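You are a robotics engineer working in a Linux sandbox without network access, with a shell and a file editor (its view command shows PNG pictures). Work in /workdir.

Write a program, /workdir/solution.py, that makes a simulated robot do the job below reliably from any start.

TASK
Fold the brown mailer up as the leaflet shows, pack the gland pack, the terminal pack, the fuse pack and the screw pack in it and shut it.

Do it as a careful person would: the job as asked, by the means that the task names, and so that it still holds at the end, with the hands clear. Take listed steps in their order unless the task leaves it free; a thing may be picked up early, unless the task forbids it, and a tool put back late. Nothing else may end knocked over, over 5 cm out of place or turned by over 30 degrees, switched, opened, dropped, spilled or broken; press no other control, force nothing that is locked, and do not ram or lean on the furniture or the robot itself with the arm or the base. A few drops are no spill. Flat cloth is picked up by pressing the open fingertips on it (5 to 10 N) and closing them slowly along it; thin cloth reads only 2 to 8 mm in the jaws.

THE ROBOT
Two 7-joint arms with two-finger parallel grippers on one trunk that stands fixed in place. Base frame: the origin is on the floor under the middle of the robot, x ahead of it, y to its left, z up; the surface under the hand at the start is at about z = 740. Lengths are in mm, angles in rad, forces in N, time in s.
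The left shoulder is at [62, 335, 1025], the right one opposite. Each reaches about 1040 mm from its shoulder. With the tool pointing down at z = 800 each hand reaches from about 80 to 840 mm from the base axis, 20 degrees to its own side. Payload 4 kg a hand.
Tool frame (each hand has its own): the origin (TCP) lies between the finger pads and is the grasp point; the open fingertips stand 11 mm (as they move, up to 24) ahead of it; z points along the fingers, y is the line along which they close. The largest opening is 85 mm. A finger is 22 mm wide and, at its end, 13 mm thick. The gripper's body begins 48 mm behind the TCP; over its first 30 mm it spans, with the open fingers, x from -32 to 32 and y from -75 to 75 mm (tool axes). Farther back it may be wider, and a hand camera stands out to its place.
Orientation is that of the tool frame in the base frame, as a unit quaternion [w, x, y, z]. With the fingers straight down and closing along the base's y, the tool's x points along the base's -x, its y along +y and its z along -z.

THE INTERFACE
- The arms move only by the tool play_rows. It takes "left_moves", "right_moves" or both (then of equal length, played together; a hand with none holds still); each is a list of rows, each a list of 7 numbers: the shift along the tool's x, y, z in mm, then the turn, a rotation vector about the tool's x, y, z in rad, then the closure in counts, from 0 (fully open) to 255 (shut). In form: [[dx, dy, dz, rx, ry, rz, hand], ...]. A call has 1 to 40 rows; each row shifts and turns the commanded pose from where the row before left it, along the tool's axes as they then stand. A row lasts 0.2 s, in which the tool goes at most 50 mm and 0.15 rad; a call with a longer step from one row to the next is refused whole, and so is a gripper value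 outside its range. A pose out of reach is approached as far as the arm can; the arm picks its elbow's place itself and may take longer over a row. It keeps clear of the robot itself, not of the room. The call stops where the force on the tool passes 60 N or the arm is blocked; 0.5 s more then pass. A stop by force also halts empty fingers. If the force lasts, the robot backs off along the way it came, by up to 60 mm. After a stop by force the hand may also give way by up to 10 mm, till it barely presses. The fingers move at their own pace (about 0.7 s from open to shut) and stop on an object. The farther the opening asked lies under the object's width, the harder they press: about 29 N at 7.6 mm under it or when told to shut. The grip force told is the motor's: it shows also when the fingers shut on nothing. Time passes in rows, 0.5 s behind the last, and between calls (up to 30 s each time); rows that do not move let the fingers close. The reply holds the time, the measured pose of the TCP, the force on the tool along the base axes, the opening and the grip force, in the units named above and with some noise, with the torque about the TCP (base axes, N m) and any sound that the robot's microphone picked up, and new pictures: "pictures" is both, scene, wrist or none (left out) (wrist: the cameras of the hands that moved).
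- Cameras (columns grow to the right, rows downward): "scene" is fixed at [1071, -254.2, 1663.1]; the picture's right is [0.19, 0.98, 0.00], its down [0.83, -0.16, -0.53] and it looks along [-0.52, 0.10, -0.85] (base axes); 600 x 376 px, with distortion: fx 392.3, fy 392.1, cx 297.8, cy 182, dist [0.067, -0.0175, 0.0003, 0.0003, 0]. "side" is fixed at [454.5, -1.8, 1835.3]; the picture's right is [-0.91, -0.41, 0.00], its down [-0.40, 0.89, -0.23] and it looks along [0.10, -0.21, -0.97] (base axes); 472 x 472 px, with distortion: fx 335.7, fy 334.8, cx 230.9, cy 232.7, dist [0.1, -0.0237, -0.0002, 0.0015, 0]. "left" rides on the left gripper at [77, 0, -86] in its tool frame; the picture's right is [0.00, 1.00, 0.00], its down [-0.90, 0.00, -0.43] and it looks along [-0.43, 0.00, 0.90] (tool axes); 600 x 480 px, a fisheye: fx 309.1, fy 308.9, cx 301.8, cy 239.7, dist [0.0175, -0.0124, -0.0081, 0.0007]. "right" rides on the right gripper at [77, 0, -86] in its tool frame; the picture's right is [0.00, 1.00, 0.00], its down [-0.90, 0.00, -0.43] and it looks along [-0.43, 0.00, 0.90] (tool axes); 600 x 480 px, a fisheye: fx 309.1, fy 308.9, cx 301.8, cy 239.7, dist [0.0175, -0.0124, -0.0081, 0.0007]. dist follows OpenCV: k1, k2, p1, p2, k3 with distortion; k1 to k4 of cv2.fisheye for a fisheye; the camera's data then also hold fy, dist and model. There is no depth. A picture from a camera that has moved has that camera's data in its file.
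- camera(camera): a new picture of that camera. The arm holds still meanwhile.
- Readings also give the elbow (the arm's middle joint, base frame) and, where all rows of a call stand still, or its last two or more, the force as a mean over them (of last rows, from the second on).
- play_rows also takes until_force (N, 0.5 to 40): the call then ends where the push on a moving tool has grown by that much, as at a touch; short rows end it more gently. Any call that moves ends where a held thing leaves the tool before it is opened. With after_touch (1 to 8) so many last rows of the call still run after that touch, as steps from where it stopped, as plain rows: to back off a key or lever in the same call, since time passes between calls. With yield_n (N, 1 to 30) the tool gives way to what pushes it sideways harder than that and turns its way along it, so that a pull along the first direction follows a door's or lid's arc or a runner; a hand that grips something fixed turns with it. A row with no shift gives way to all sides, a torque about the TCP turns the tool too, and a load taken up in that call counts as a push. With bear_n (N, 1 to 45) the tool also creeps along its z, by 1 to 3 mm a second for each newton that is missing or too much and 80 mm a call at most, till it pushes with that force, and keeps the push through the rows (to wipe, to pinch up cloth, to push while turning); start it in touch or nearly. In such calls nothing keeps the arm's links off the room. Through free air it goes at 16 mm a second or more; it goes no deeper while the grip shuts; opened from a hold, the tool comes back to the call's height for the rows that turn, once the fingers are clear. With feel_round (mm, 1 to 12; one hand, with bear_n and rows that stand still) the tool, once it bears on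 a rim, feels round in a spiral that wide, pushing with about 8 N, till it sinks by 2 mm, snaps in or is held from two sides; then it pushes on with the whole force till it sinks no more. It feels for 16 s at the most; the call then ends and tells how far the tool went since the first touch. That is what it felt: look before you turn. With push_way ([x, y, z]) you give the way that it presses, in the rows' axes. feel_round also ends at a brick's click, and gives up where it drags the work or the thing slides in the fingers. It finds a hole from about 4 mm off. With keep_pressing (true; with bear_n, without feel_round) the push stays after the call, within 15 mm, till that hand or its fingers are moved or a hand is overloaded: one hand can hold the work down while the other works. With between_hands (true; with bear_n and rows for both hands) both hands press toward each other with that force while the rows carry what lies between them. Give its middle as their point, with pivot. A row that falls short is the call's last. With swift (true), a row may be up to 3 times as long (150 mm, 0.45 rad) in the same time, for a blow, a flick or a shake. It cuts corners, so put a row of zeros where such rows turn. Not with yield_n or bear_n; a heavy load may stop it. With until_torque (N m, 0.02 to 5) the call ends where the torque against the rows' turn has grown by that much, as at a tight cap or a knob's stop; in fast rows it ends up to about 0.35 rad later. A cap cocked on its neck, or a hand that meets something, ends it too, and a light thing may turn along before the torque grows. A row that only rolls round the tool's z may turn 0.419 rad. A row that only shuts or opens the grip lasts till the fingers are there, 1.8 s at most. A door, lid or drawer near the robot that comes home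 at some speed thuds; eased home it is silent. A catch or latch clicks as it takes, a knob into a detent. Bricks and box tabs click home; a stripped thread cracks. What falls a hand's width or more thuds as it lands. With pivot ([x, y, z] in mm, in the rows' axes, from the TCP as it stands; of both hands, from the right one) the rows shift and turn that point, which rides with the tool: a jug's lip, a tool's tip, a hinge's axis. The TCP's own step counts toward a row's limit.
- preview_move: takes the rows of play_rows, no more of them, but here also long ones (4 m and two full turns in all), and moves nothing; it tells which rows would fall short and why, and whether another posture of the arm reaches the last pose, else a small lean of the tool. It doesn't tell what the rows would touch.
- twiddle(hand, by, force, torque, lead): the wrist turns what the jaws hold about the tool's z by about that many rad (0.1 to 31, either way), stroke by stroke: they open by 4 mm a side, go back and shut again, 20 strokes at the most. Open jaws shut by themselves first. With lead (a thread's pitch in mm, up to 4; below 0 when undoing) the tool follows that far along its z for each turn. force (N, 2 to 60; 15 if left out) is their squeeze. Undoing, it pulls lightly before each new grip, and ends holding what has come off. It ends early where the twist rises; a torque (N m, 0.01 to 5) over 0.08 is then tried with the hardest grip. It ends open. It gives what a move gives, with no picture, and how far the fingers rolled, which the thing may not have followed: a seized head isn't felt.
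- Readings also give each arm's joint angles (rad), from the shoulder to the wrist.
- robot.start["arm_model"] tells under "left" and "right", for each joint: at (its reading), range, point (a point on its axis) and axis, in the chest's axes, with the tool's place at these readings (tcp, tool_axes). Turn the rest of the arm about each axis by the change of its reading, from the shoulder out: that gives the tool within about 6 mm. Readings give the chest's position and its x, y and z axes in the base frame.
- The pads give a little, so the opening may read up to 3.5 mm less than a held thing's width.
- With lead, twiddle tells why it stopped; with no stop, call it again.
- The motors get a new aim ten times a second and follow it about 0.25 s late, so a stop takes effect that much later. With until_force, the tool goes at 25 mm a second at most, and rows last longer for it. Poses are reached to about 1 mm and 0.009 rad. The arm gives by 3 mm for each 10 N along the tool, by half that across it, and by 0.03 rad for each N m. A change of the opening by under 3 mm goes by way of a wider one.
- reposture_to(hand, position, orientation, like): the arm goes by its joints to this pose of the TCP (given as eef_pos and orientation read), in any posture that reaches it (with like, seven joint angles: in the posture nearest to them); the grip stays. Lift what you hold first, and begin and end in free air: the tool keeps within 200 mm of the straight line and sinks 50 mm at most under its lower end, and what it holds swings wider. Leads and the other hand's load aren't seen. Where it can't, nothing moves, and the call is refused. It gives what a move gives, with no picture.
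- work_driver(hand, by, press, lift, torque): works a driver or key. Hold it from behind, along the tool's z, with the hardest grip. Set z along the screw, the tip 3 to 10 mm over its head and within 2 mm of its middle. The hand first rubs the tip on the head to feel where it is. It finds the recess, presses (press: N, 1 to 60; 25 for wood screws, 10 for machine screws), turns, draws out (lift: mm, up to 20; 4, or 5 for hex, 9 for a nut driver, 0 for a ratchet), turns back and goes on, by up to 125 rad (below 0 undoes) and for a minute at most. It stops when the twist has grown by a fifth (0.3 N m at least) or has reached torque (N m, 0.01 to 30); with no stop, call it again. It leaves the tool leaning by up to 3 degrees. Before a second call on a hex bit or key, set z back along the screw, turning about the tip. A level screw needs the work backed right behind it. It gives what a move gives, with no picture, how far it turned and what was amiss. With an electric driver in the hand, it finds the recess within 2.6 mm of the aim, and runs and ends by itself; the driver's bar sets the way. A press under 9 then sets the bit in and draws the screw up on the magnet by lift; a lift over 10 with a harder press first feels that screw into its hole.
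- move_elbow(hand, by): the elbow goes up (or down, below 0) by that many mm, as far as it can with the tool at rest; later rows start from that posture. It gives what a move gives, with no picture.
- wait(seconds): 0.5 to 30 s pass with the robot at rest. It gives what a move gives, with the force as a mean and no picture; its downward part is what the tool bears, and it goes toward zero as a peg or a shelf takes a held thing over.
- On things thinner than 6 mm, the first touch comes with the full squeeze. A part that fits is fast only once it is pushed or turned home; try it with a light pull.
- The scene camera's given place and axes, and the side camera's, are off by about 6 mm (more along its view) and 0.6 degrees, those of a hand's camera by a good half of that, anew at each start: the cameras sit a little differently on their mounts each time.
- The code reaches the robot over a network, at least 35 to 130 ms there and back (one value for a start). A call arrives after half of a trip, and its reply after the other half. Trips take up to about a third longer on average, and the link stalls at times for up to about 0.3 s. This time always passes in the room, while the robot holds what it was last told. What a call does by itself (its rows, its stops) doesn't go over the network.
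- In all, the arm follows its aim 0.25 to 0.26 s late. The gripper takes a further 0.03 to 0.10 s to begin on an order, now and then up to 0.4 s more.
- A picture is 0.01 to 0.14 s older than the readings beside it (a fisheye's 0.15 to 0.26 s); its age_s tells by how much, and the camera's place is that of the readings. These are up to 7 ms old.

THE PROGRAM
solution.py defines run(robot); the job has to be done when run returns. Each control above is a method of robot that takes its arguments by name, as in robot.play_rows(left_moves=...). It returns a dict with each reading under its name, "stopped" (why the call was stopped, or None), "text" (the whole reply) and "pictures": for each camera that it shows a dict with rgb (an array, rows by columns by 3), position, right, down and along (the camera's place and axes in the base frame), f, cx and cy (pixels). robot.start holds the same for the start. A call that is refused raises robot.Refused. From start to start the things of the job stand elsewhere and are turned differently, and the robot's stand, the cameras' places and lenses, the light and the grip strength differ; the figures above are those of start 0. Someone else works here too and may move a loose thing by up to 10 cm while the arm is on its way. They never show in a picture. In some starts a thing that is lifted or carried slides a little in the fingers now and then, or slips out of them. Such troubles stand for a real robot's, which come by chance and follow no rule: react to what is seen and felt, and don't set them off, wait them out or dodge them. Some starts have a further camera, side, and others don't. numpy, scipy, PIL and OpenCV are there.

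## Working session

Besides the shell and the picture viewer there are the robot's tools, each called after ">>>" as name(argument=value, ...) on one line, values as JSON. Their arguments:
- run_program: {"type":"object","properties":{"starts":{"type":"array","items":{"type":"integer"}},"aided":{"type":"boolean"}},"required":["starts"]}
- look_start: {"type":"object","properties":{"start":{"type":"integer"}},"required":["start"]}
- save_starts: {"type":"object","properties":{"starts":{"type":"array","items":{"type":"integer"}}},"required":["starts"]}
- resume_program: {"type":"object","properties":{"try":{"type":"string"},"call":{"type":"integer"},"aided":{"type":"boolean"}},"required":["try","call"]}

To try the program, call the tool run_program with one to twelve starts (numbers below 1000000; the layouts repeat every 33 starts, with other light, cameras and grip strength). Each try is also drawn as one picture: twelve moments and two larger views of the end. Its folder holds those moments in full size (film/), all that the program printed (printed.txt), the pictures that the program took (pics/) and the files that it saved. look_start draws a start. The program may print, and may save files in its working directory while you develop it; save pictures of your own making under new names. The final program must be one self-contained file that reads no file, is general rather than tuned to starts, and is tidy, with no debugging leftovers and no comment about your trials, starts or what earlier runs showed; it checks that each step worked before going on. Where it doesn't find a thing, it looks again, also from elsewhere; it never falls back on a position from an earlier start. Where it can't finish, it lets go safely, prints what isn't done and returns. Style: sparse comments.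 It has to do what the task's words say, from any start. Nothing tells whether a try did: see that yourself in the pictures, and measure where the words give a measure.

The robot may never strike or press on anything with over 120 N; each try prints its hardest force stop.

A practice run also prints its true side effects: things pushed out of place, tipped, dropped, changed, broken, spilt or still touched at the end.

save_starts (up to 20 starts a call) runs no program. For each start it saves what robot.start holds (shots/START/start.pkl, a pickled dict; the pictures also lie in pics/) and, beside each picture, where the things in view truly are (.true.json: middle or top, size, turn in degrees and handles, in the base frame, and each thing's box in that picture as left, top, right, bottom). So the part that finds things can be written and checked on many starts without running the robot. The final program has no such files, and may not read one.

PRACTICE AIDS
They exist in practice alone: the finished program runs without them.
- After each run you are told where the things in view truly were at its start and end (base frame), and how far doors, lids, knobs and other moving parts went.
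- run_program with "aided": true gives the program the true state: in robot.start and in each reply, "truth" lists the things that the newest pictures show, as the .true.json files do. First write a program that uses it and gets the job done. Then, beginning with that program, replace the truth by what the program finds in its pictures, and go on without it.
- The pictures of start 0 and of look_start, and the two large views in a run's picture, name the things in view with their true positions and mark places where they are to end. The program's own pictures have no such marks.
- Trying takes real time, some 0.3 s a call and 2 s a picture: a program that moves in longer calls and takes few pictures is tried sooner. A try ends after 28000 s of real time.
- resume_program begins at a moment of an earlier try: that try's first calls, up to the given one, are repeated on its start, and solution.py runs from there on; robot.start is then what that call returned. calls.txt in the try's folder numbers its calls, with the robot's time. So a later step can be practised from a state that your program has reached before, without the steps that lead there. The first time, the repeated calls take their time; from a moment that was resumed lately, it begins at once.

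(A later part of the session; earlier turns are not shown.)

>>> run_program(starts=[203,205,209,218], aided=true)

```text
start 203: the program ran to its end; ended at 699 s after 360 calls; force stops 0; side effects: none; picture: runs/100_start203/film.png
truly, at the start (base frame, mm): brown mailer middle [401.0, 80.0, 741.0], turned -132.0 degrees; gland pack middle [339.0, 385.0, 751.0], turned -131.0 degrees; brown mailer inside top [404.0, 78.0, 743.0], turned -132.0 degrees; terminal pack middle [413.0, -201.0, 750.0], turned -128.0 degrees; fuse pack middle [608.0, 317.0, 749.0], turned -156.0 degrees; screw pack middle [324.0, -257.0, 749.0], turned 115.0 degrees; brown mailer left inner wall middle [537.0, 233.0, 741.0], turned to 0.0 degrees (shut 90.0, open 0.0); brown mailer left wall top middle [514.0, 207.0, 741.0], turned to 0.0 degrees (shut 90.0, open 0.0); brown mailer left outer wall middle [491.0, 181.0, 741.0], turned to 0.0 degrees (shut 90.0, open 0.0); brown mailer left front ear middle [417.0, 239.0, 741.0], turned to -0.0 degrees (shut 90.0, open 0.0); brown mailer left back ear middle [557.0, 114.0, 741.0], turned to 0.0 degrees (shut 90.0, open 0.0); brown mailer right lid wing middle [467.0, -133.0, 741.0], turned to 0.0 degrees (shut 90.0, open 0.0); brown mailer right back ear middle [386.0, -78.0, 741.0], turned to 0.0 degrees (shut 90.0, open 0.0); brown mailer lid middle [543.0, -46.0, 741.0], turned to -0.0 degrees (shut 90.0, open 0.0); brown mailer front wall middle [330.0, 144.0, 741.0], turned to 0.0 degrees (shut 90.0, open 0.0); brown mailer left lid wing middle [621.0, 40.0, 741.0], turned to 0.0 degrees (shut 90.0, open 0.0)
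truly, at the end (base frame, mm): brown mailer middle [467.0, 0.0, 741.0], turned 89.0 degrees; gland pack middle [446.0, 44.0, 754.0], turned -89.0 degrees; brown mailer inside top [463.0, 0.0, 743.0], turned 89.0 degrees; terminal pack middle [500.0, -42.0, 753.0], turned -89.0 degrees; fuse pack middle [498.0, 44.0, 752.0], turned -89.0 degrees; screw pack middle [454.0, -37.0, 752.0], turned 89.0 degrees; brown mailer left wall top middle [465.0, -100.0, 804.0], turned to 92.9 degrees (shut 90.0, open 0.0); brown mailer right wall top middle [469.0, 100.0, 804.0], turned to 92.2 degrees (shut 90.0, open 0.0); brown mailer left outer wall middle [465.0, -103.0, 773.0], turned to 89.6 degrees (shut 90.0, open 0.0); brown mailer right outer wall middle [469.0, 104.0, 773.0], turned to 89.6 degrees (shut 90.0, open 0.0); brown mailer right back ear middle [432.0, 101.0, 773.0], turned to 89.5 degrees (shut 90.0, open 0.0); brown mailer left back ear middle [428.0, -99.0, 773.0], turned to 89.5 degrees (shut 90.0, open 0.0); brown mailer left lid wing middle [462.0, -92.0, 781.0], turned to 88.8 degrees (shut 90.0, open 0.0); brown mailer right lid wing middle [465.0, 93.0, 781.0], turned to 88.9 degrees (shut 90.0, open 0.0); brown mailer left inner wall middle [465.0, -96.0, 773.0], turned to 86.6 degrees (shut 90.0, open 0.0); brown mailer right inner wall middle [469.0, 97.0, 773.0], turned to 87.2 degrees (shut 90.0, open 0.0)
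truly, parts that move: brown mailer left inner wall turns from 90 (shut) to 0 (open) degrees: 0 at the start, 0 to 103.9 on the way, 86.6 at the end; brown mailer left wall top turns from 90 (shut) to 0 (open) degrees: 0 at the start, -0.5 to 98.5 on the way, 92.9 at the end; brown mailer left outer wall turns from 90 (shut) to 0 (open) degrees: 0 at the start, 0 to 90.5 on the way, 89.6 at the end; brown mailer left front ear turns from 90 (shut) to 0 (open) degrees: -0 at the start, -27.9 to 160.7 on the way, 89.6 at the end; brown mailer left back ear turns from 90 (shut) to 0 (open) degrees: 0 at the start, -36.8 to 154.6 on the way, 89.5 at the end; brown mailer right lid wing turns from 90 (shut) to 0 (open) degrees: 0 at the start, 0 to 94.7 on the way, 88.9 at the end; brown mailer right back ear turns from 90 (shut) to 0 (open) degrees: 0 at the start, -36.8 to 154.5 on the way, 89.5 at the end; brown mailer lid turns from 90 (shut) to 0 (open) degrees: -0 at the start, -0 to 93.2 on the way, 93.2 at the end
AGAIN stopped in row 10 (right hand): the force on the tool changed by as much as was asked; the commanded pos t536
reached leaflet

start 205: the program ran to its end; ended at 749 s after 396 calls; force stops 0; side effects: none; picture: runs/100_start205/film.png
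truly, at the start (base frame, mm): brown mailer middle [611.0, 54.0, 741.0], turned -167.0 degrees; gland pack middle [623.0, 310.0, 751.0], turned 133.0 degrees; brown mailer inside top [612.0, 51.0, 743.0], turned -167.0 degrees; terminal pack middle [722.0, -317.0, 750.0], turned -117.0 degrees; fuse pack middle [467.0, 366.0, 749.0], turned -96.0 degrees; screw pack middle [492.0, -277.0, 749.0], turned 134.0 degrees; brown mailer right lid wing middle [539.0, -157.0, 741.0], turned to 0.0 degrees (shut 90.0, open 0.0); brown mailer right back ear middle [506.0, -65.0, 741.0], turned to 0.0 degrees (shut 90.0, open 0.0); brown mailer lid middle [652.0, -131.0, 741.0], turned to 0.0 degrees (shut 90.0, open 0.0); brown mailer tuck flap middle [671.0, -219.0, 741.0], turned to -0.0 degrees (shut 90.0, open 0.0); brown mailer back wall middle [631.0, -39.0, 741.0], turned to -0.0 degrees (shut 90.0, open 0.0); brown mailer right wall top middle [445.0, 18.0, 741.0], turned to 0.0 degrees (shut 90.0, open 0.0); brown mailer right outer wall middle [479.0, 25.0, 741.0], turned to -0.0 degrees (shut 90.0, open 0.0); brown mailer right inner wall middle [411.0, 10.0, 741.0], turned to 0.0 degrees (shut 90.0, open 0.0); brown mailer right front ear middle [465.0, 118.0, 741.0], turned to -0.0 degrees (shut 90.0, open 0.0); brown mailer front wall middle [590.0, 147.0, 741.0], turned to 0.0 degrees (shut 90.0, open 0.0)
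truly, at the end (base frame, mm): brown mailer middle [469.0, 2.0, 741.0], turned 89.0 degrees; gland pack middle [450.0, 45.0, 754.0], turned 88.0 degrees; brown mailer inside top [465.0, 2.0, 743.0], turned 89.0 degrees; terminal pack middle [489.0, -43.0, 753.0], turned -91.0 degrees; fuse pack middle [492.0, 46.0, 752.0], turned -91.0 degrees; screw pack middle [451.0, -37.0, 752.0], turned -92.0 degrees; brown mailer right wall top middle [471.0, 102.0, 805.0], turned to 88.2 degrees (shut 90.0, open 0.0); brown mailer left wall top middle [466.0, -98.0, 804.0], turned to 92.2 degrees (shut 90.0, open 0.0); brown mailer right outer wall middle [471.0, 105.0, 773.0], turned to 89.6 degrees (shut 90.0, open 0.0); brown mailer right back ear middle [436.0, 103.0, 772.0], turned to 89.6 degrees (shut 90.0, open 0.0); brown mailer left outer wall middle [466.0, -102.0, 773.0], turned to 89.6 degrees (shut 90.0, open 0.0); brown mailer right lid wing middle [470.0, 94.0, 780.0], turned to 89.0 degrees (shut 90.0, open 0.0); brown mailer right inner wall middle [471.0, 98.0, 774.0], turned to 91.2 degrees (shut 90.0, open 0.0); brown mailer left back ear middle [430.0, -97.0, 772.0], turned to 89.6 degrees (shut 90.0, open 0.0); brown mailer left lid wing middle [465.0, -91.0, 780.0], turned to 88.8 degrees (shut 90.0, open 0.0); brown mailer left inner wall middle [466.0, -95.0, 773.0], turned to 87.4 degrees (shut 90.0, open 0.0)
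truly, parts that move: brown mailer right lid wing turns from 90 (shut) to 0 (open) degrees: 0 at the start, 0 to 94.8 on the way, 89 at the end; brown mailer right back ear turns from 90 (shut) to 0 (open) degrees: 0 at the start, -38.2 to 154.9 on the way, 89.6 at the end; brown mailer lid turns from 90 (shut) to 0 (open) degrees: 0 at the start, -0.8 to 91.6 on the way, 91.6 at the end; brown mailer tuck flap turns from 90 (shut) to 0 (open) degrees: -0 at the start, -0 to 132.4 on the way, 88 at the end; brown mailer back wall turns from 90 (shut) to 0 (open) degrees: -0 at the start, -0.3 to 150.4 on the way, 89.4 at the end; brown mailer right wall top turns from 90 (shut) to 0 (open) degrees: 0 at the start, 0 to 98.2 on the way, 88.2 at the end; brown mailer right outer wall turns from 90 (shut) to 0 (open) degrees: -0 at the start, -0.1 to 90.5 on the way, 89.6 at the end; brown mailer right inner wall turns from 90 (shut) to 0 (open) degrees: 0 at the start, 0 to 108.6 on the way, 91.2 at the end
AGAIN lid t696
reached leaflet

start 209: the program ran to its end; ended at 690 s after 373 calls; force stops 0; side effects: none; picture: runs/100_start209/film.png
truly, at the start (base frame, mm): brown mailer middle [353.0, -39.0, 741.0], turned -86.0 degrees; gland pack middle [514.0, 294.0, 751.0], turned -42.0 degrees; brown mailer inside top [357.0, -39.0, 743.0], turned -86.0 degrees; terminal pack middle [503.0, -305.0, 750.0], turned -57.0 degrees; fuse pack middle [317.0, 282.0, 749.0], turned 132.0 degrees; screw pack middle [300.0, -326.0, 749.0], turned 117.0 degrees; brown mailer left back ear middle [438.0, 95.0, 741.0], turned to 0.0 degrees (shut 90.0, open 0.0); brown mailer right inner wall middle [366.0, -243.0, 741.0], turned to 0.0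 degrees (shut 90.0, open 0.0); brown mailer right back ear middle [455.0, -162.0, 741.0], turned to 0.0 degrees (shut 90.0, open 0.0); brown mailer right wall top middle [364.0, -209.0, 741.0], turned to 0.0 degrees (shut 90.0, open 0.0); brown mailer left wall top middle [342.0, 130.0, 741.0], turned to 0.0 degrees (shut 90.0, open 0.0); brown mailer left inner wall middle [339.0, 164.0, 741.0], turned to 0.0 degrees (shut 90.0, open 0.0); brown mailer left outer wall middle [344.0, 95.0, 741.0], turned to 0.0 degrees (shut 90.0, open 0.0); brown mailer left lid wing middle [535.0, 88.0, 741.0], turned to 0.0 degrees (shut 90.0, open 0.0); brown mailer right outer wall middle [361.0, -174.0, 741.0], turned to 0.0 degrees (shut 90.0, open 0.0); brown mailer right lid wing middle [551.0, -142.0, 741.0], turned to 0.0 degrees (shut 90.0, open 0.0)
truly, at the end (base frame, mm): brown mailer middle [466.0, 0.0, 741.0], turned 91.0 degrees; gland pack middle [444.0, 42.0, 754.0], turned -89.0 degrees; brown mailer inside top [462.0, 0.0, 743.0], turned 91.0 degrees; terminal pack middle [495.0, -41.0, 753.0], turned 91.0 degrees; fuse pack middle [490.0, 47.0, 752.0], turned 89.0 degrees; screw pack middle [448.0, -38.0, 752.0], turned -89.0 degrees; brown mailer left wall top middle [467.0, -100.0, 805.0], turned to 89.8 degrees (shut 90.0, open 0.0); brown mailer right wall top middle [465.0, 100.0, 804.0], turned to 92.9 degrees (shut 90.0, open 0.0); brown mailer left outer wall middle [468.0, -104.0, 773.0], turned to 89.6 degrees (shut 90.0, open 0.0); brown mailer right outer wall middle [465.0, 104.0, 773.0], turned to 89.6 degrees (shut 90.0, open 0.0); brown mailer left lid wing middle [467.0, -93.0, 782.0], turned to 88.0 degrees (shut 90.0, open 0.0); brown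 mailer left back ear middle [432.0, -100.0, 772.0], turned to 89.6 degrees (shut 90.0, open 0.0); brown mailer left inner wall middle [467.0, -97.0, 773.0], turned to 90.5 degrees (shut 90.0, open 0.0); brown mailer right lid wing middle [465.0, 92.0, 781.0], turned to 88.9 degrees (shut 90.0, open 0.0); brown mailer right back ear middle [430.0, 100.0, 772.0], turned to 89.6 degrees (shut 90.0, open 0.0); brown mailer right inner wall middle [465.0, 96.0, 773.0], turned to 86.5 degrees (shut 90.0, open 0.0)
truly, parts that move: brown mailer left back ear turns from 90 (shut) to 0 (open) degrees: 0 at the start, -42.5 to 160.9 on the way, 89.6 at the end; brown mailer right inner wall turns from 90 (shut) to 0 (open) degrees: 0 at the start, 0 to 109.2 on the way, 86.5 at the end; brown mailer right back ear turns from 90 (shut) to 0 (open) degrees: 0 at the start, -42.5 to 152.2 on the way, 89.6 at the end; brown mailer right wall top turns from 90 (shut) to 0 (open) degrees: 0 at the start, 0 to 98.5 on the way, 92.9 at the end; brown mailer left wall top turns from 90 (shut) to 0 (open) degrees: 0 at the start, -0.4 to 98.4 on the way, 89.8 at the end; brown mailer left inner wall turns from 90 (shut) to 0 (open) degrees: 0 at the start, 0 to 107.3 on the way, 90.5 at the end; brown mailer left outer wall turns from 90 (shut) to 0 (open) degrees: 0 at the start, 0 to 90.5 on the way, 89.6 at the end; brown mailer left lid wing turns from 90 (shut) to 0 (open) degrees: 0 at the start, -0.1 to 93.7 on the way, 88 at the end
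reached leaflet

start 218: the program ran to its end; ended at 670 s after 346 calls; force stops 0; side effects: none; picture: runs/100_start218/film.png
truly, at the start (base frame, mm): brown mailer middle [437.0, -33.0, 741.0], turned -69.0 degrees; gland pack middle [513.0, 200.0, 751.0], turned 32.0 degrees; brown mailer inside top [441.0, -31.0, 743.0], turned -69.0 degrees; terminal pack middle [401.0, -300.0, 750.0], turned 8.0 degrees; fuse pack middle [315.0, 366.0, 749.0], turned -2.0 degrees; screw pack middle [636.0, -440.0, 749.0], turned -120.0 degrees; brown mailer left back ear middle [479.0, 121.0, 741.0], turned to 0.0 degrees (shut 90.0, open 0.0); brown mailer left lid wing middle [574.0, 143.0, 741.0], turned to 0.0 degrees (shut 90.0, open 0.0); brown mailer left wall top middle [377.0, 126.0, 741.0], turned to 0.0 degrees (shut 90.0, open 0.0); brown mailer left inner wall middle [365.0, 158.0, 741.0], turned to 0.0 degrees (shut 90.0, open 0.0); brown mailer left outer wall middle [389.0, 93.0, 741.0], turned to 0.0 degrees (shut 90.0, open 0.0); brown mailer right inner wall middle [510.0, -223.0, 741.0], turned to 0.0 degrees (shut 90.0, open 0.0); brown mailer lid middle [614.0, 35.0, 741.0], turned to -0.0 degrees (shut 90.0, open 0.0); brown mailer back wall middle [527.0, 1.0, 741.0], turned to -0.0 degrees (shut 90.0, open 0.0); brown mailer right wall top middle [498.0, -191.0, 741.0], turned to 0.0 degrees (shut 90.0, open 0.0); brown mailer tuck flap middle [699.0, 67.0, 741.0], turned to -0.0 degrees (shut 90.0, open 0.0)
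truly, at the end (base frame, mm): brown mailer middle [466.0, 1.0, 741.0], turned 87.0 degrees; gland pack middle [443.0, 45.0, 754.0], turned 88.0 degrees; brown mailer inside top [462.0, 1.0, 743.0], turned 87.0 degrees; terminal pack middle [488.0, -42.0, 753.0], turned -93.0 degrees; fuse pack middle [494.0, 45.0, 752.0], turned -92.0 degrees; screw pack middle [444.0, -36.0, 752.0], turned -92.0 degrees; brown mailer left wall top middle [462.0, -100.0, 804.0], turned to 92.1 degrees (shut 90.0, open 0.0); brown mailer right wall top middle [471.0, 101.0, 804.0], turned to 92.3 degrees (shut 90.0, open 0.0); brown mailer left outer wall middle [462.0, -103.0, 773.0], turned to 89.6 degrees (shut 90.0, open 0.0); brown mailer right outer wall middle [471.0, 104.0, 773.0], turned to 89.6 degrees (shut 90.0, open 0.0); brown mailer right back ear middle [434.0, 102.0, 773.0], turned to 89.5 degrees (shut 90.0, open 0.0); brown mailer left lid wing middle [459.0, -92.0, 781.0], turned to 88.7 degrees (shut 90.0, open 0.0); brown mailer right lid wing middle [468.0, 93.0, 781.0], turned to 89.0 degrees (shut 90.0, open 0.0); brown mailer left back ear middle [425.0, -98.0, 773.0], turned to 89.5 degrees (shut 90.0, open 0.0); brown mailer left inner wall middle [462.0, -96.0, 773.0], turned to 87.6 degrees (shut 90.0, open 0.0); brown mailer left front ear middle [496.0, -101.0, 771.0], turned to 89.6 degrees (shut 90.0, open 0.0)
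truly, parts that move: brown mailer left back ear turns from 90 (shut) to 0 (open) degrees: 0 at the start, -31.9 to 154.4 on the way, 89.5 at the end; brown mailer left lid wing turns from 90 (shut) to 0 (open) degrees: 0 at the start, 0 to 94.5 on the way, 88.7 at the end; brown mailer left wall top turns from 90 (shut) to 0 (open) degrees: 0 at the start, -0.4 to 98.4 on the way, 92.1 at the end; brown mailer left inner wall turns from 90 (shut) to 0 (open) degrees: 0 at the start, 0 to 109.8 on the way, 87.6 at the end; brown mailer left outer wall turns from 90 (shut) to 0 (open) degrees: 0 at the start, -0.1 to 90.5 on the way, 89.6 at the end; brown mailer right inner wall turns from 90 (shut) to 0 (open) degrees: 0 at the start, 0 to 109.4 on the way, 87.1 at the end; brown mailer lid turns from 90 (shut) to 0 (open) degrees: -0 at the start, -0 to 92.4 on the way, 92.4 at the end; brown mailer back wall turns from 90 (shut) to 0 (open) degrees: -0 at the start, -0 to 149 on the way, 87.7 at the end
AGAIN stopped in row 11 (right hand): the force on the tool changed by as much as was asked; the commanded pos t500
reached leaflet
```

```bash
cd /workdir; for k in 203 205 209 218; do echo == $k; grep -E "^(SEE|AGAIN|HOLDS)" runs/100_start$k/log.txt | sed -E 's/\| true.*(L=[-0-9]+).*(T=[-0-9]+).*/| \1 \2/; s/u\([^)]*\)//' | cut -c1-170 | tail -13; done; grep -n "def tuck" -A48 src/c_fold.py | cut -c1-190
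```

```text
== 203
SEE look t425 (516.1 -0.8 88.9) err (2.1 -0.8 -0.1) n915 res0.34  F=88 lFE=90 rFE=92 B=86 L=5 lBE=93 rBE=91 rOW=88 rWT=90 rIW=90 | true lFE=90 lIW=86 lOW=90 lWT=94 rFE=96
SEE look t479 (518.5 -1.6 89.4) err (2.5 -0.6 0.4) n886 res0.32  F=89 lFE=90 rFE=92 B=85 L=7 lBE=93 rBE=91 rOW=88 rWT=90 rIW=90 lOW=89 lWT=90 | true lFE=90 lIW=86 lOW=90 
SEE look t513 (519.8 -1.9 89.3) err (3.8 -0.9 0.3) n967 res0.37  F=90 lFE=90 rFE=92 B=83 L=7 lBE=93 rBE=91 rOW=88 rWT=90 rIW=90 lOW=89 lWT=90 | true lBE=90 lFE=90 lIW=86 
HOLDS gland pack (0.6 1.2)
AGAIN stopped in row 10 (right hand): the force on the tool changed by as much as was asked; the commanded pose now lies on the row's line, as far along as the tool got t
SEE look t544 (520.3 -8.1 89.0) err (4.3 -1.1 -0.0) n982 res0.35  F=91 lFE=90 rFE=92 B=83 L=8 lBE=93 rBE=91 rOW=88 rWT=90 rIW=90 lOW=89 lWT=90 | L=4 T=94
HOLDS screw pack (1.2 0.8)
SEE look t575 (520.1 -8.1 89.0) err (4.1 -1.1 0.0) n971 res0.36  F=90 lFE=90 rFE=92 B=83 L=7 lBE=93 rBE=91 rOW=88 rWT=90 rIW=90 lOW=89 lWT=90 | L=4 T=94
HOLDS fuse pack (0.8 1.2)
SEE look t607 (520.4 -7.8 89.0) err (4.4 -0.8 -0.0) n968 res0.33  F=91 lFE=90 rFE=92 B=83 L=8 lBE=93 rBE=91 rOW=88 rWT=90 rIW=90 lOW=89 lWT=90 | L=4 T=94
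HOLDS terminal pack (1.1 0.6)
SEE look t649 (470.6 -1.1 88.7) err (3.6 -1.1 0.7) n559 res0.35  F=90 lFE=90 rFE=92 B=89 L=64 lBE=93 rBE=91 rOW=88 rWT=90 rIW=90 lOW=89 lWT=90 lW=88 rW=87 | L=62 T=93
SEE look t694 (468.8 -0.5 88.8) err (1.8 -0.5 -0.2) n927 res0.28  F=91 lFE=90 rFE=92 B=86 L=94 lBE=93 rBE=91 rOW=88 rWT=90 rIW=90 lOW=89 lWT=90 lW=88 rW=87 T=86 | true lF
== 205
SEE look t474 (511.6 -2.0 89.3) err (0.6 -1.0 0.3) n878 res0.29  F=88 lFE=90 rFE=89 B=86 L=7 lBE=92 rBE=90 rOW=89 rWT=90 rIW=90 lOW=90 lWT=90 | true lFE=90 lIW=86 lOW=90 
SEE look t509 (510.4 -2.1 89.4) err (0.4 -1.1 -0.6) n843 res0.27  F=88 lFE=90 rFE=89 B=86 L=5 lBE=92 rBE=90 rOW=89 rWT=90 rIW=90 lOW=90 lWT=90 | L=7 T=89
HOLDS gland pack (0.6 1.1)
SEE look t541 (509.6 -6.5 88.9) err (0.6 -0.5 -0.1) n851 res0.25  F=88 lFE=90 rFE=89 B=86 L=5 lBE=92 rBE=90 rOW=89 rWT=90 rIW=90 lOW=90 lWT=90 | L=5 T=89
HOLDS screw pack (0.9 0.8)
SEE look t576 (509.6 -6.3 88.8) err (0.6 -0.3 -0.2) n793 res0.22  F=88 lFE=90 rFE=89 B=86 L=5 lBE=92 rBE=90 rOW=89 rWT=90 rIW=90 lOW=90 lWT=90 | L=5 T=89
HOLDS fuse pack (0.6 1.6)
SEE look t607 (509.4 -6.3 88.8) err (0.4 -0.3 -0.2) n782 res0.23  F=88 lFE=90 rFE=89 B=86 L=5 lBE=92 rBE=90 rOW=89 rWT=90 rIW=90 lOW=90 lWT=90 | L=5 T=89
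HOLDS terminal pack (1.2 0.7)
SEE look t651 (469.5 -1.2 88.4) err (0.5 -1.2 0.4) n389 res0.28  F=89 lFE=90 rFE=89 B=91 L=64 lBE=92 rBE=90 rOW=89 rWT=90 rIW=90 lOW=90 lWT=90 lW=88 rW=88 | L=63 T=92
SEE look t696 (468.4 1.4 88.5) err (-0.6 -0.6 -0.5) n910 res0.27  F=92 lFE=90 rFE=89 B=90 L=86 lBE=92 rBE=90 rOW=89 rWT=90 rIW=90 lOW=90 lWT=90 lW=88 rW=88 T=91 | true lF
AGAIN lid t696 lFE=90 lIW=87 lLW=89 lOW=90 lWT=92 rFE=90 rIW=91 rLW=89 rOW=90 rWT=88 | 469,2,741 y89 t0 | (214.3 -62.1 230.2) (0.7 -0.2 0.4) | (218.2 -62.5 231.7) (0.3 -0
SEE look t744 (468.6 1.1 88.6) err (-0.4 -0.9 -0.4) n864 res0.26  F=93 lFE=90 rFE=89 B=90 L=92 lBE=92 rBE=90 rOW=89 rWT=90 rIW=90 lOW=90 lWT=90 lW=88 rW=88 T=85 | true lF
== 209
SEE look t366 (497.5 -2.2 90.7) err (-0.5 -0.2 0.7) n974 res0.33  F=86 lFE=90 rFE=89 B=85 L=2 lBE=92 rBE=91 | true T=1 lFE=95 rBE=89 rFE=96
SEE look t421 (496.7 -0.3 90.3) err (-0.3 -0.3 0.3) n1124 res0.34  F=88 lFE=90 rFE=89 B=85 L=6 lBE=92 rBE=91 rOW=87 rWT=79 rIW=91 | true lFE=90 lIW=92 lOW=90 lWT=87 rFE=9
SEE look t475 (496.3 0.2 91.0) err (-0.7 1.2 -0.0) n1070 res0.32  F=88 lFE=90 rFE=89 B=85 L=6 lBE=92 rBE=91 rOW=87 rWT=79 rIW=91 lOW=91 lWT=94 lIW=93 | true lFE=90 lIW=92
SEE look t508 (496.0 0.6 91.1) err (0.0 0.6 0.1) n1033 res0.30  F=88 lFE=90 rFE=89 B=85 L=4 lBE=92 rBE=91 rOW=87 rWT=79 rIW=91 lOW=91 lWT=94 lIW=93 | L=4 T=94
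HOLDS gland pack (0.6 1.2)
SEE look t537 (494.9 -5.7 91.3) err (-0.1 1.3 0.3) n1127 res0.42  F=88 lFE=90 rFE=89 B=85 L=4 lBE=92 rBE=91 rOW=87 rWT=79 rIW=91 lOW=91 lWT=94 lIW=93 | L=2 T=94
HOLDS screw pack (0.9 0.8)
SEE look t567 (494.8 -5.7 91.3) err (-0.2 1.3 0.3) n1075 res0.38  F=88 lFE=90 rFE=89 B=86 L=3 lBE=92 rBE=91 rOW=87 rWT=79 rIW=91 lOW=91 lWT=94 lIW=93 | L=2 T=94
HOLDS fuse pack (0.7 1.7)
SEE look t599 (495.2 -5.8 91.3) err (0.2 1.2 0.3) n1118 res0.42  F=88 lFE=90 rFE=89 B=85 L=4 lBE=92 rBE=91 rOW=87 rWT=79 rIW=91 lOW=91 lWT=94 lIW=93 | L=2 T=94
HOLDS terminal pack (0.9 0.6)
SEE look t641 (470.4 0.4 91.5) err (1.4 2.4 0.5) n572 res0.30  F=88 lFE=90 rFE=89 B=89 L=68 lBE=92 rBE=91 rOW=87 rWT=79 rIW=91 lOW=91 lWT=94 lIW=93 rW=87 | L=67 T=87
SEE look t686 (465.4 1.1 90.9) err (-0.6 1.1 -0.1) n1101 res0.29  F=92 lFE=90 rFE=89 B=90 L=87 lBE=92 rBE=91 rOW=87 rWT=79 rIW=91 lOW=91 lWT=94 lIW=93 rW=87 T=91 | true l
== 218
SEE look t388 (516.9 3.0 87.5) err (0.9 -1.0 -0.5) n922 res0.24  F=88 lFE=90 rFE=89 B=86 L=5 lBE=92 rBE=91 rOW=89 rWT=90 | true lFE=90 lIW=86 lOW=90 lWT=93 rFE=94
SEE look t442 (517.2 3.4 87.8) err (1.2 -0.6 -0.2) n905 res0.26  F=87 lFE=90 rFE=89 B=86 L=5 lBE=92 rBE=91 rOW=89 rWT=90 lOW=89 lWT=90 lIW=100 | true lFE=90 lOW=90 lWT=93
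SEE look t477 (516.4 3.5 87.9) err (1.4 -0.5 -0.1) n951 res0.30  F=88 lFE=90 rFE=89 B=86 L=4 lBE=92 rBE=91 rOW=89 rWT=90 lOW=89 lWT=90 lIW=100 | true lBE=90 lFE=90 lIW=86
HOLDS gland pack (0.7 1.2)
AGAIN stopped in row 11 (right hand): the force on the tool changed by as much as was asked; the commanded pose now lies on the row's line, as far along as the tool got t
SEE look t508 (515.0 -2.1 87.2) err (1.0 -1.1 0.2) n892 res0.26  F=87 lFE=90 rFE=89 B=86 L=3 lBE=92 rBE=91 rOW=89 rWT=90 lOW=89 lWT=90 lIW=100 | L=3 T=94
HOLDS screw pack (0.8 0.6)
SEE look t540 (515.2 -2.2 87.2) err (1.2 -1.2 0.2) n935 res0.25  F=87 lFE=90 rFE=89 B=86 L=3 lBE=92 rBE=91 rOW=89 rWT=90 lOW=89 lWT=90 lIW=100 | true lBE=90 lFE=90 lIW=86
HOLDS fuse pack (1.0 1.5)
SEE look t572 (515.3 -2.0 87.2) err (1.3 -1.0 0.2) n927 res0.28  F=87 lFE=90 rFE=89 B=86 L=3 lBE=92 rBE=91 rOW=89 rWT=90 lOW=89 lWT=90 lIW=100 | L=3 T=94
HOLDS terminal pack (1.1 0.6)
SEE look t618 (467.4 -0.8 86.9) err (1.4 0.2 -0.1) n614 res0.29  F=88 lFE=90 rFE=89 B=91 L=62 lBE=92 rBE=91 rOW=89 rWT=90 lOW=89 lWT=90 lIW=100 rW=88 | L=63 T=92
SEE look t665 (467.2 -0.0 87.3) err (1.2 -1.0 0.3) n1068 res0.20  F=91 lFE=90 rFE=89 B=88 L=88 lBE=92 rBE=91 rOW=89 rWT=90 lOW=89 lWT=90 lIW=100 rW=88 T=88 | true lFE=90 
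295:    def tuck(self, s):
296-        def face(shut, fold, force=0, r=45):
297-            (c, n), (c2, n2) = cs(shut), cs(shut + fold)
298-            off = np.interp(shut + fold, (45, 102), (11, 1.5))
299-            return self.at_tuck(s, 66 - 124.7 * n - r * n2 + off * c2, 64.3 + 124.7 * c + r * c2 + off * n2, (0, -force * c2, -force * n2))
300-
301-        def edge(v, z, force=4.5, overlap=14, lean=12):
302-            return self.at_tuck(s, v - 1.5 + np.tan(np.radians(lean)) * overlap, z - overlap, (0, force, 0), lean)
303-
304-        self.go(s, self.at_tuck(s, 0, 225) + (SHUT,), face(40, 0))
305-        self.go(s, *[face(a, 0) for a in range(45, 88, 7)]); self.show("down")
306-        self.go(s, *[face(87, a, 4) for a in (12, 24, 34, 42, 50)], step=8); self.show("50")
307-        self.go(s, face(87, 50, 3, 57), edge(-97, 29, 3, 6), edge(-97, 29), step=6); self.show("edge")
308-        self.go(s, edge(-90, 42), edge(-82, 62), edge(-77, 88), step=7); self.show("up")
309-        self.go(s, edge(-55, 88, lean=17), edge(-28, 86, 3.5, lean=22), step=7); self.show("over")
310-        self.arms.wait(3); self.show("dwell")
311-        self.go(s, edge(-38, 91, 2, lean=17), edge(-55, 92, 1, lean=13), edge(-75, 92, 0, lean=10), edge(-100, 97, 0, lean=5), step=9); self.show("free")
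312-
313:    def tuck_in(self, s):
314-        def at(v, z, lean=25, force=0):
315-            return self.pose(s, (-20, v, z), az=OUT, lean=lean, toward=FRONT, of=(0, 25, tip(50)), push=(0, force, 0)) + (counts(50),)
316-
317-        self.go(s, self.at_tuck(s, -100, 150, lean=0), self.at_tuck(s, -45, 180, lean=0), at(-66, 172, 0), at(-68, 145, 17))
318-        self.go(s, at(-62, 122), step=14); self.show("near")
319-        self.go(s, at(-43, 102, force=2), step=6); self.show("face")
320-        self.go(s, at(-47, 88, force=2), at(-51, 74, force=2), step=5); self.show("in")
321-        self.go(s, at(-54, 71, 8, 2), turn=0.06, hold=1); self.show("deep")
322-        self.go(s, at(-66, 72, 8), at(-66, 130, 0), step=12); self.show("off")
323-
324-    def press_lid(self, s):
325-        def at(v, z, force=0):
326-            return self.pose(s, (-10, v, z), az=OUT, push=(0, 0, -force)) + (SHUT,)
327-
328-        self.go(s, at(-40, 130), hold=2)
329-        self.go(s, at(-42, 92), at(-44, 70), step=9); self.show("near")
330-        self.go(s, at(-44, 66.5, 2), step=4, hold=4); self.show("pressed")
331-        self.go(s, at(-44, 70), at(-44, 130)); self.show("off")
332-        self.go(-s, self.on_side(-s), self.on_side(-s, 110)); self.show("end")
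```

```bash
cd /workdir; for k in 203 205 209 218; do echo == $k; grep -E "^(set|AGAIN st|HOLDS)" runs/100_start$k/log.txt | sed -E 's/ [a-zA-Z]+=[-0-9]+//g; s/the force on.*got//' | cut -c1-170; done; echo; for d in runs/087* runs/095*; do echo $d $(grep -c "AGAIN stopped in row.*changed by as much" $d/log.txt) $(grep -B3 "HOLDS screw" $d/log.txt | grep -E "^(set|AGAIN)" | sed -E 's/ [a-zA-Z]+=[-0-9]+//g; s/the force on.*got//' | cut -c1-150); done
```

```text
== 203
set t505 | 516,-1,741 y89 t0 | (40.9 13.1 10.6) (-0.3 0.6 3.1) | (338.4 65.7 196.3) (0.6 0.8 -0.4)
HOLDS gland pack (0.6 1.2)
AGAIN stopped in row 10 (right hand):  t536 | 516,-7,741 y89 t0 | (340.7 73.4 195.9) (-0.4 -0.0 -0.4) | (42.9 15.1 9.7) (-0.4 -0.2 -0.1)
HOLDS screw pack (1.2 0.8)
set t567 | 516,-7,741 y89 t0 | (43.6 -21.9 13.3) (1.0 2.0 8.6) | (332.1 64.9 196.1) (-0.4 -0.5 0.3)
HOLDS fuse pack (0.8 1.2)
set t599 | 516,-7,741 y89 t0 | (346.2 75.8 196.5) (0.5 0.5 -0.2) | (40.8 -23.2 10.2) (-0.1 -0.8 4.1)
HOLDS terminal pack (1.1 0.6)
== 205
set t501 | 510,-1,741 y89 t0 | (42.8 12.5 10.0) (0.1 0.7 5.0) | (338.3 57.6 195.9) (0.5 -0.2 0.3)
HOLDS gland pack (0.6 1.1)
set t533 | 509,-2,742 y89 t0 | (342.5 62.2 196.6) (-0.2 -0.4 -0.6) | (42.1 11.7 14.3) (-2.7 -0.3 5.6)
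HOLDS screw pack (0.9 0.8)
set t566 | 509,-6,741 y89 t0 | (44.2 -23.1 13.4) (-0.3 2.6 8.5) | (333.4 52.3 196.7) (-0.5 0.3 0.3)
HOLDS fuse pack (0.6 1.6)
set t600 | 509,-6,741 y89 t0 | (345.4 67.6 194.9) (0.7 -0.8 0.0) | (42.6 -21.2 10.3) (-1.3 0.5 3.1)
HOLDS terminal pack (1.2 0.7)
== 209
set t501 | 496,-1,741 y91 t0 | (40.6 11.4 10.4) (0.1 0.5 3.0) | (340.0 52.9 197.9) (-0.1 -0.2 -0.4)
HOLDS gland pack (0.6 1.2)
set t530 | 495,-5,741 y91 t0 | (340.9 37.2 195.5) (0.2 0.7 -0.2) | (44.9 15.7 10.0) (-0.6 0.5 -0.1)
HOLDS screw pack (0.9 0.8)
set t559 | 495,-7,741 y91 t0 | (44.5 -21.3 12.9) (0.3 1.4 11.1) | (332.5 56.3 196.8) (0.2 -0.8 0.0)
HOLDS fuse pack (0.7 1.7)
set t591 | 495,-7,741 y91 t0 | (347.9 37.9 196.4) (0.8 -0.3 0.2) | (41.5 -24.4 10.2) (0.6 0.2 3.7)
HOLDS terminal pack (0.9 0.6)
== 218
set t469 | 516,4,742 y88 t0 | (40.8 15.1 9.6) (-1.6 0.0 5.3) | (346.1 54.3 197.0) (0.2 -0.2 -0.2)
HOLDS gland pack (0.7 1.2)
AGAIN stopped in row 11 (right hand):  t500 | 515,-1,741 y87 t0 | (332.9 76.6 196.1) (0.7 0.0 0.5) | (43.2 15.7 9.9) (0.9 -1.0 1.7)
HOLDS screw pack (0.8 0.6)
set t532 | 514,-1,741 y87 t0 | (44.9 -22.8 12.6) (1.3 3.2 8.6) | (341.9 47.8 195.2) (0.2 0.1 0.2)
HOLDS fuse pack (1.0 1.5)
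set t564 | 514,-1,741 y87 t0 | (337.8 80.7 195.3) (0.7 0.1 -0.2) | (40.3 -21.9 10.3) (1.0 0.8 3.4)
HOLDS terminal pack (1.1 0.6)

runs/087_start68 1 AGAIN stopped in row 9 (right hand): the held thing left the tool; the commanded pose is now the measured one t789 | 491,1,741 y90 t0 | (339.2 35.2 19 set t830 | 490,0,742 y90 t0 | (341.8 38.3 198.6) (0.1 -1.2 0.6) | (42.8 14.5 14.0) (-2.6 -0.6 5.3)
runs/087_start76 0 set t542 | 514,-5,741 y89 t0 | (338.8 72.7 197.0) (0.7 -0.7 -0.8) | (43.3 13.5 10.7) (-0.3 1.3 -0.3)
runs/087_start82 0 set t523 | 508,-8,741 y89 t0 | (344.7 63.5 197.4) (-0.6 -0.7 -0.6) | (42.1 15.0 10.0) (-0.0 0.0 -0.5)
runs/087_start83 0
runs/087_start85 0 set t571 | 503,-5,741 y91 t0 | (341.5 44.7 196.1) (-0.5 -0.2 0.0) | (44.2 13.4 10.3) (0.1 0.7 -0.5)
runs/087_start90 2 AGAIN stopped in row 11 (right hand): t708 | 511,-4,741 y91 t0 | (344.7 58.0 197.7) (-0.4 -0.1 0.2) | (43.8 14.5 17.9) (-0.6 0.8 1.1)
runs/087_start92 0 set t572 | 502,-1,741 y92 t0 | (343.6 42.1 196.0) (0.5 -0.4 -0.2) | (45.5 13.9 15.4) (0.8 -0.1 10.4)
runs/087_start95 0 set t561 | 499,-3,742 y91 t0 | (345.1 40.3 195.5) (0.3 0.2 -0.7) | (42.3 12.9 14.1) (-2.6 -1.3 4.9)
runs/087_start97 2
runs/087_start98 0 set t517 | 512,-6,741 y88 t0 | (341.1 76.2 196.4) (0.4 -0.1 -0.4) | (42.9 14.2 10.6) (-0.5 -0.7 2.1)
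runs/095_start17 0 set t829 | 518,-4,741 y89 t0 | (345.2 75.1 196.4) (0.8 -0.2 0.0) | (44.3 13.5 15.6) (0.9 1.5 9.9)
runs/095_start2 0 set t822 | 506,-3,741 y89 t0 | (336.3 60.6 197.1) (0.3 0.0 -1.0) | (45.0 14.1 9.4) (0.0 0.9 2.9)
runs/095_start23 1 AGAIN stopped in row 11 (right hand): t1067 | 520,-2,741 y89 t0 | (344.1 75.8 196.1) (-0.4 -0.3 0.4) | (45.6 11.9 16.8) (1.0 0.4 3.0)
runs/095_start30 1 AGAIN stopped in row 11 (right hand): t1106 | 510,4,741 y91 t0 | (336.1 57.6 196.8) (-0.9 -0.6 -0.5) | (45.8 13.3 17.6) (-0.0 1.2 4.3)
runs/095_start6 0 set t691 | 511,-3,741 y90 t0 | (336.2 61.0 193.8) (-0.7 0.7 0.1) | (43.8 13.4 10.1) (-0.9 -0.0 2.9)
```

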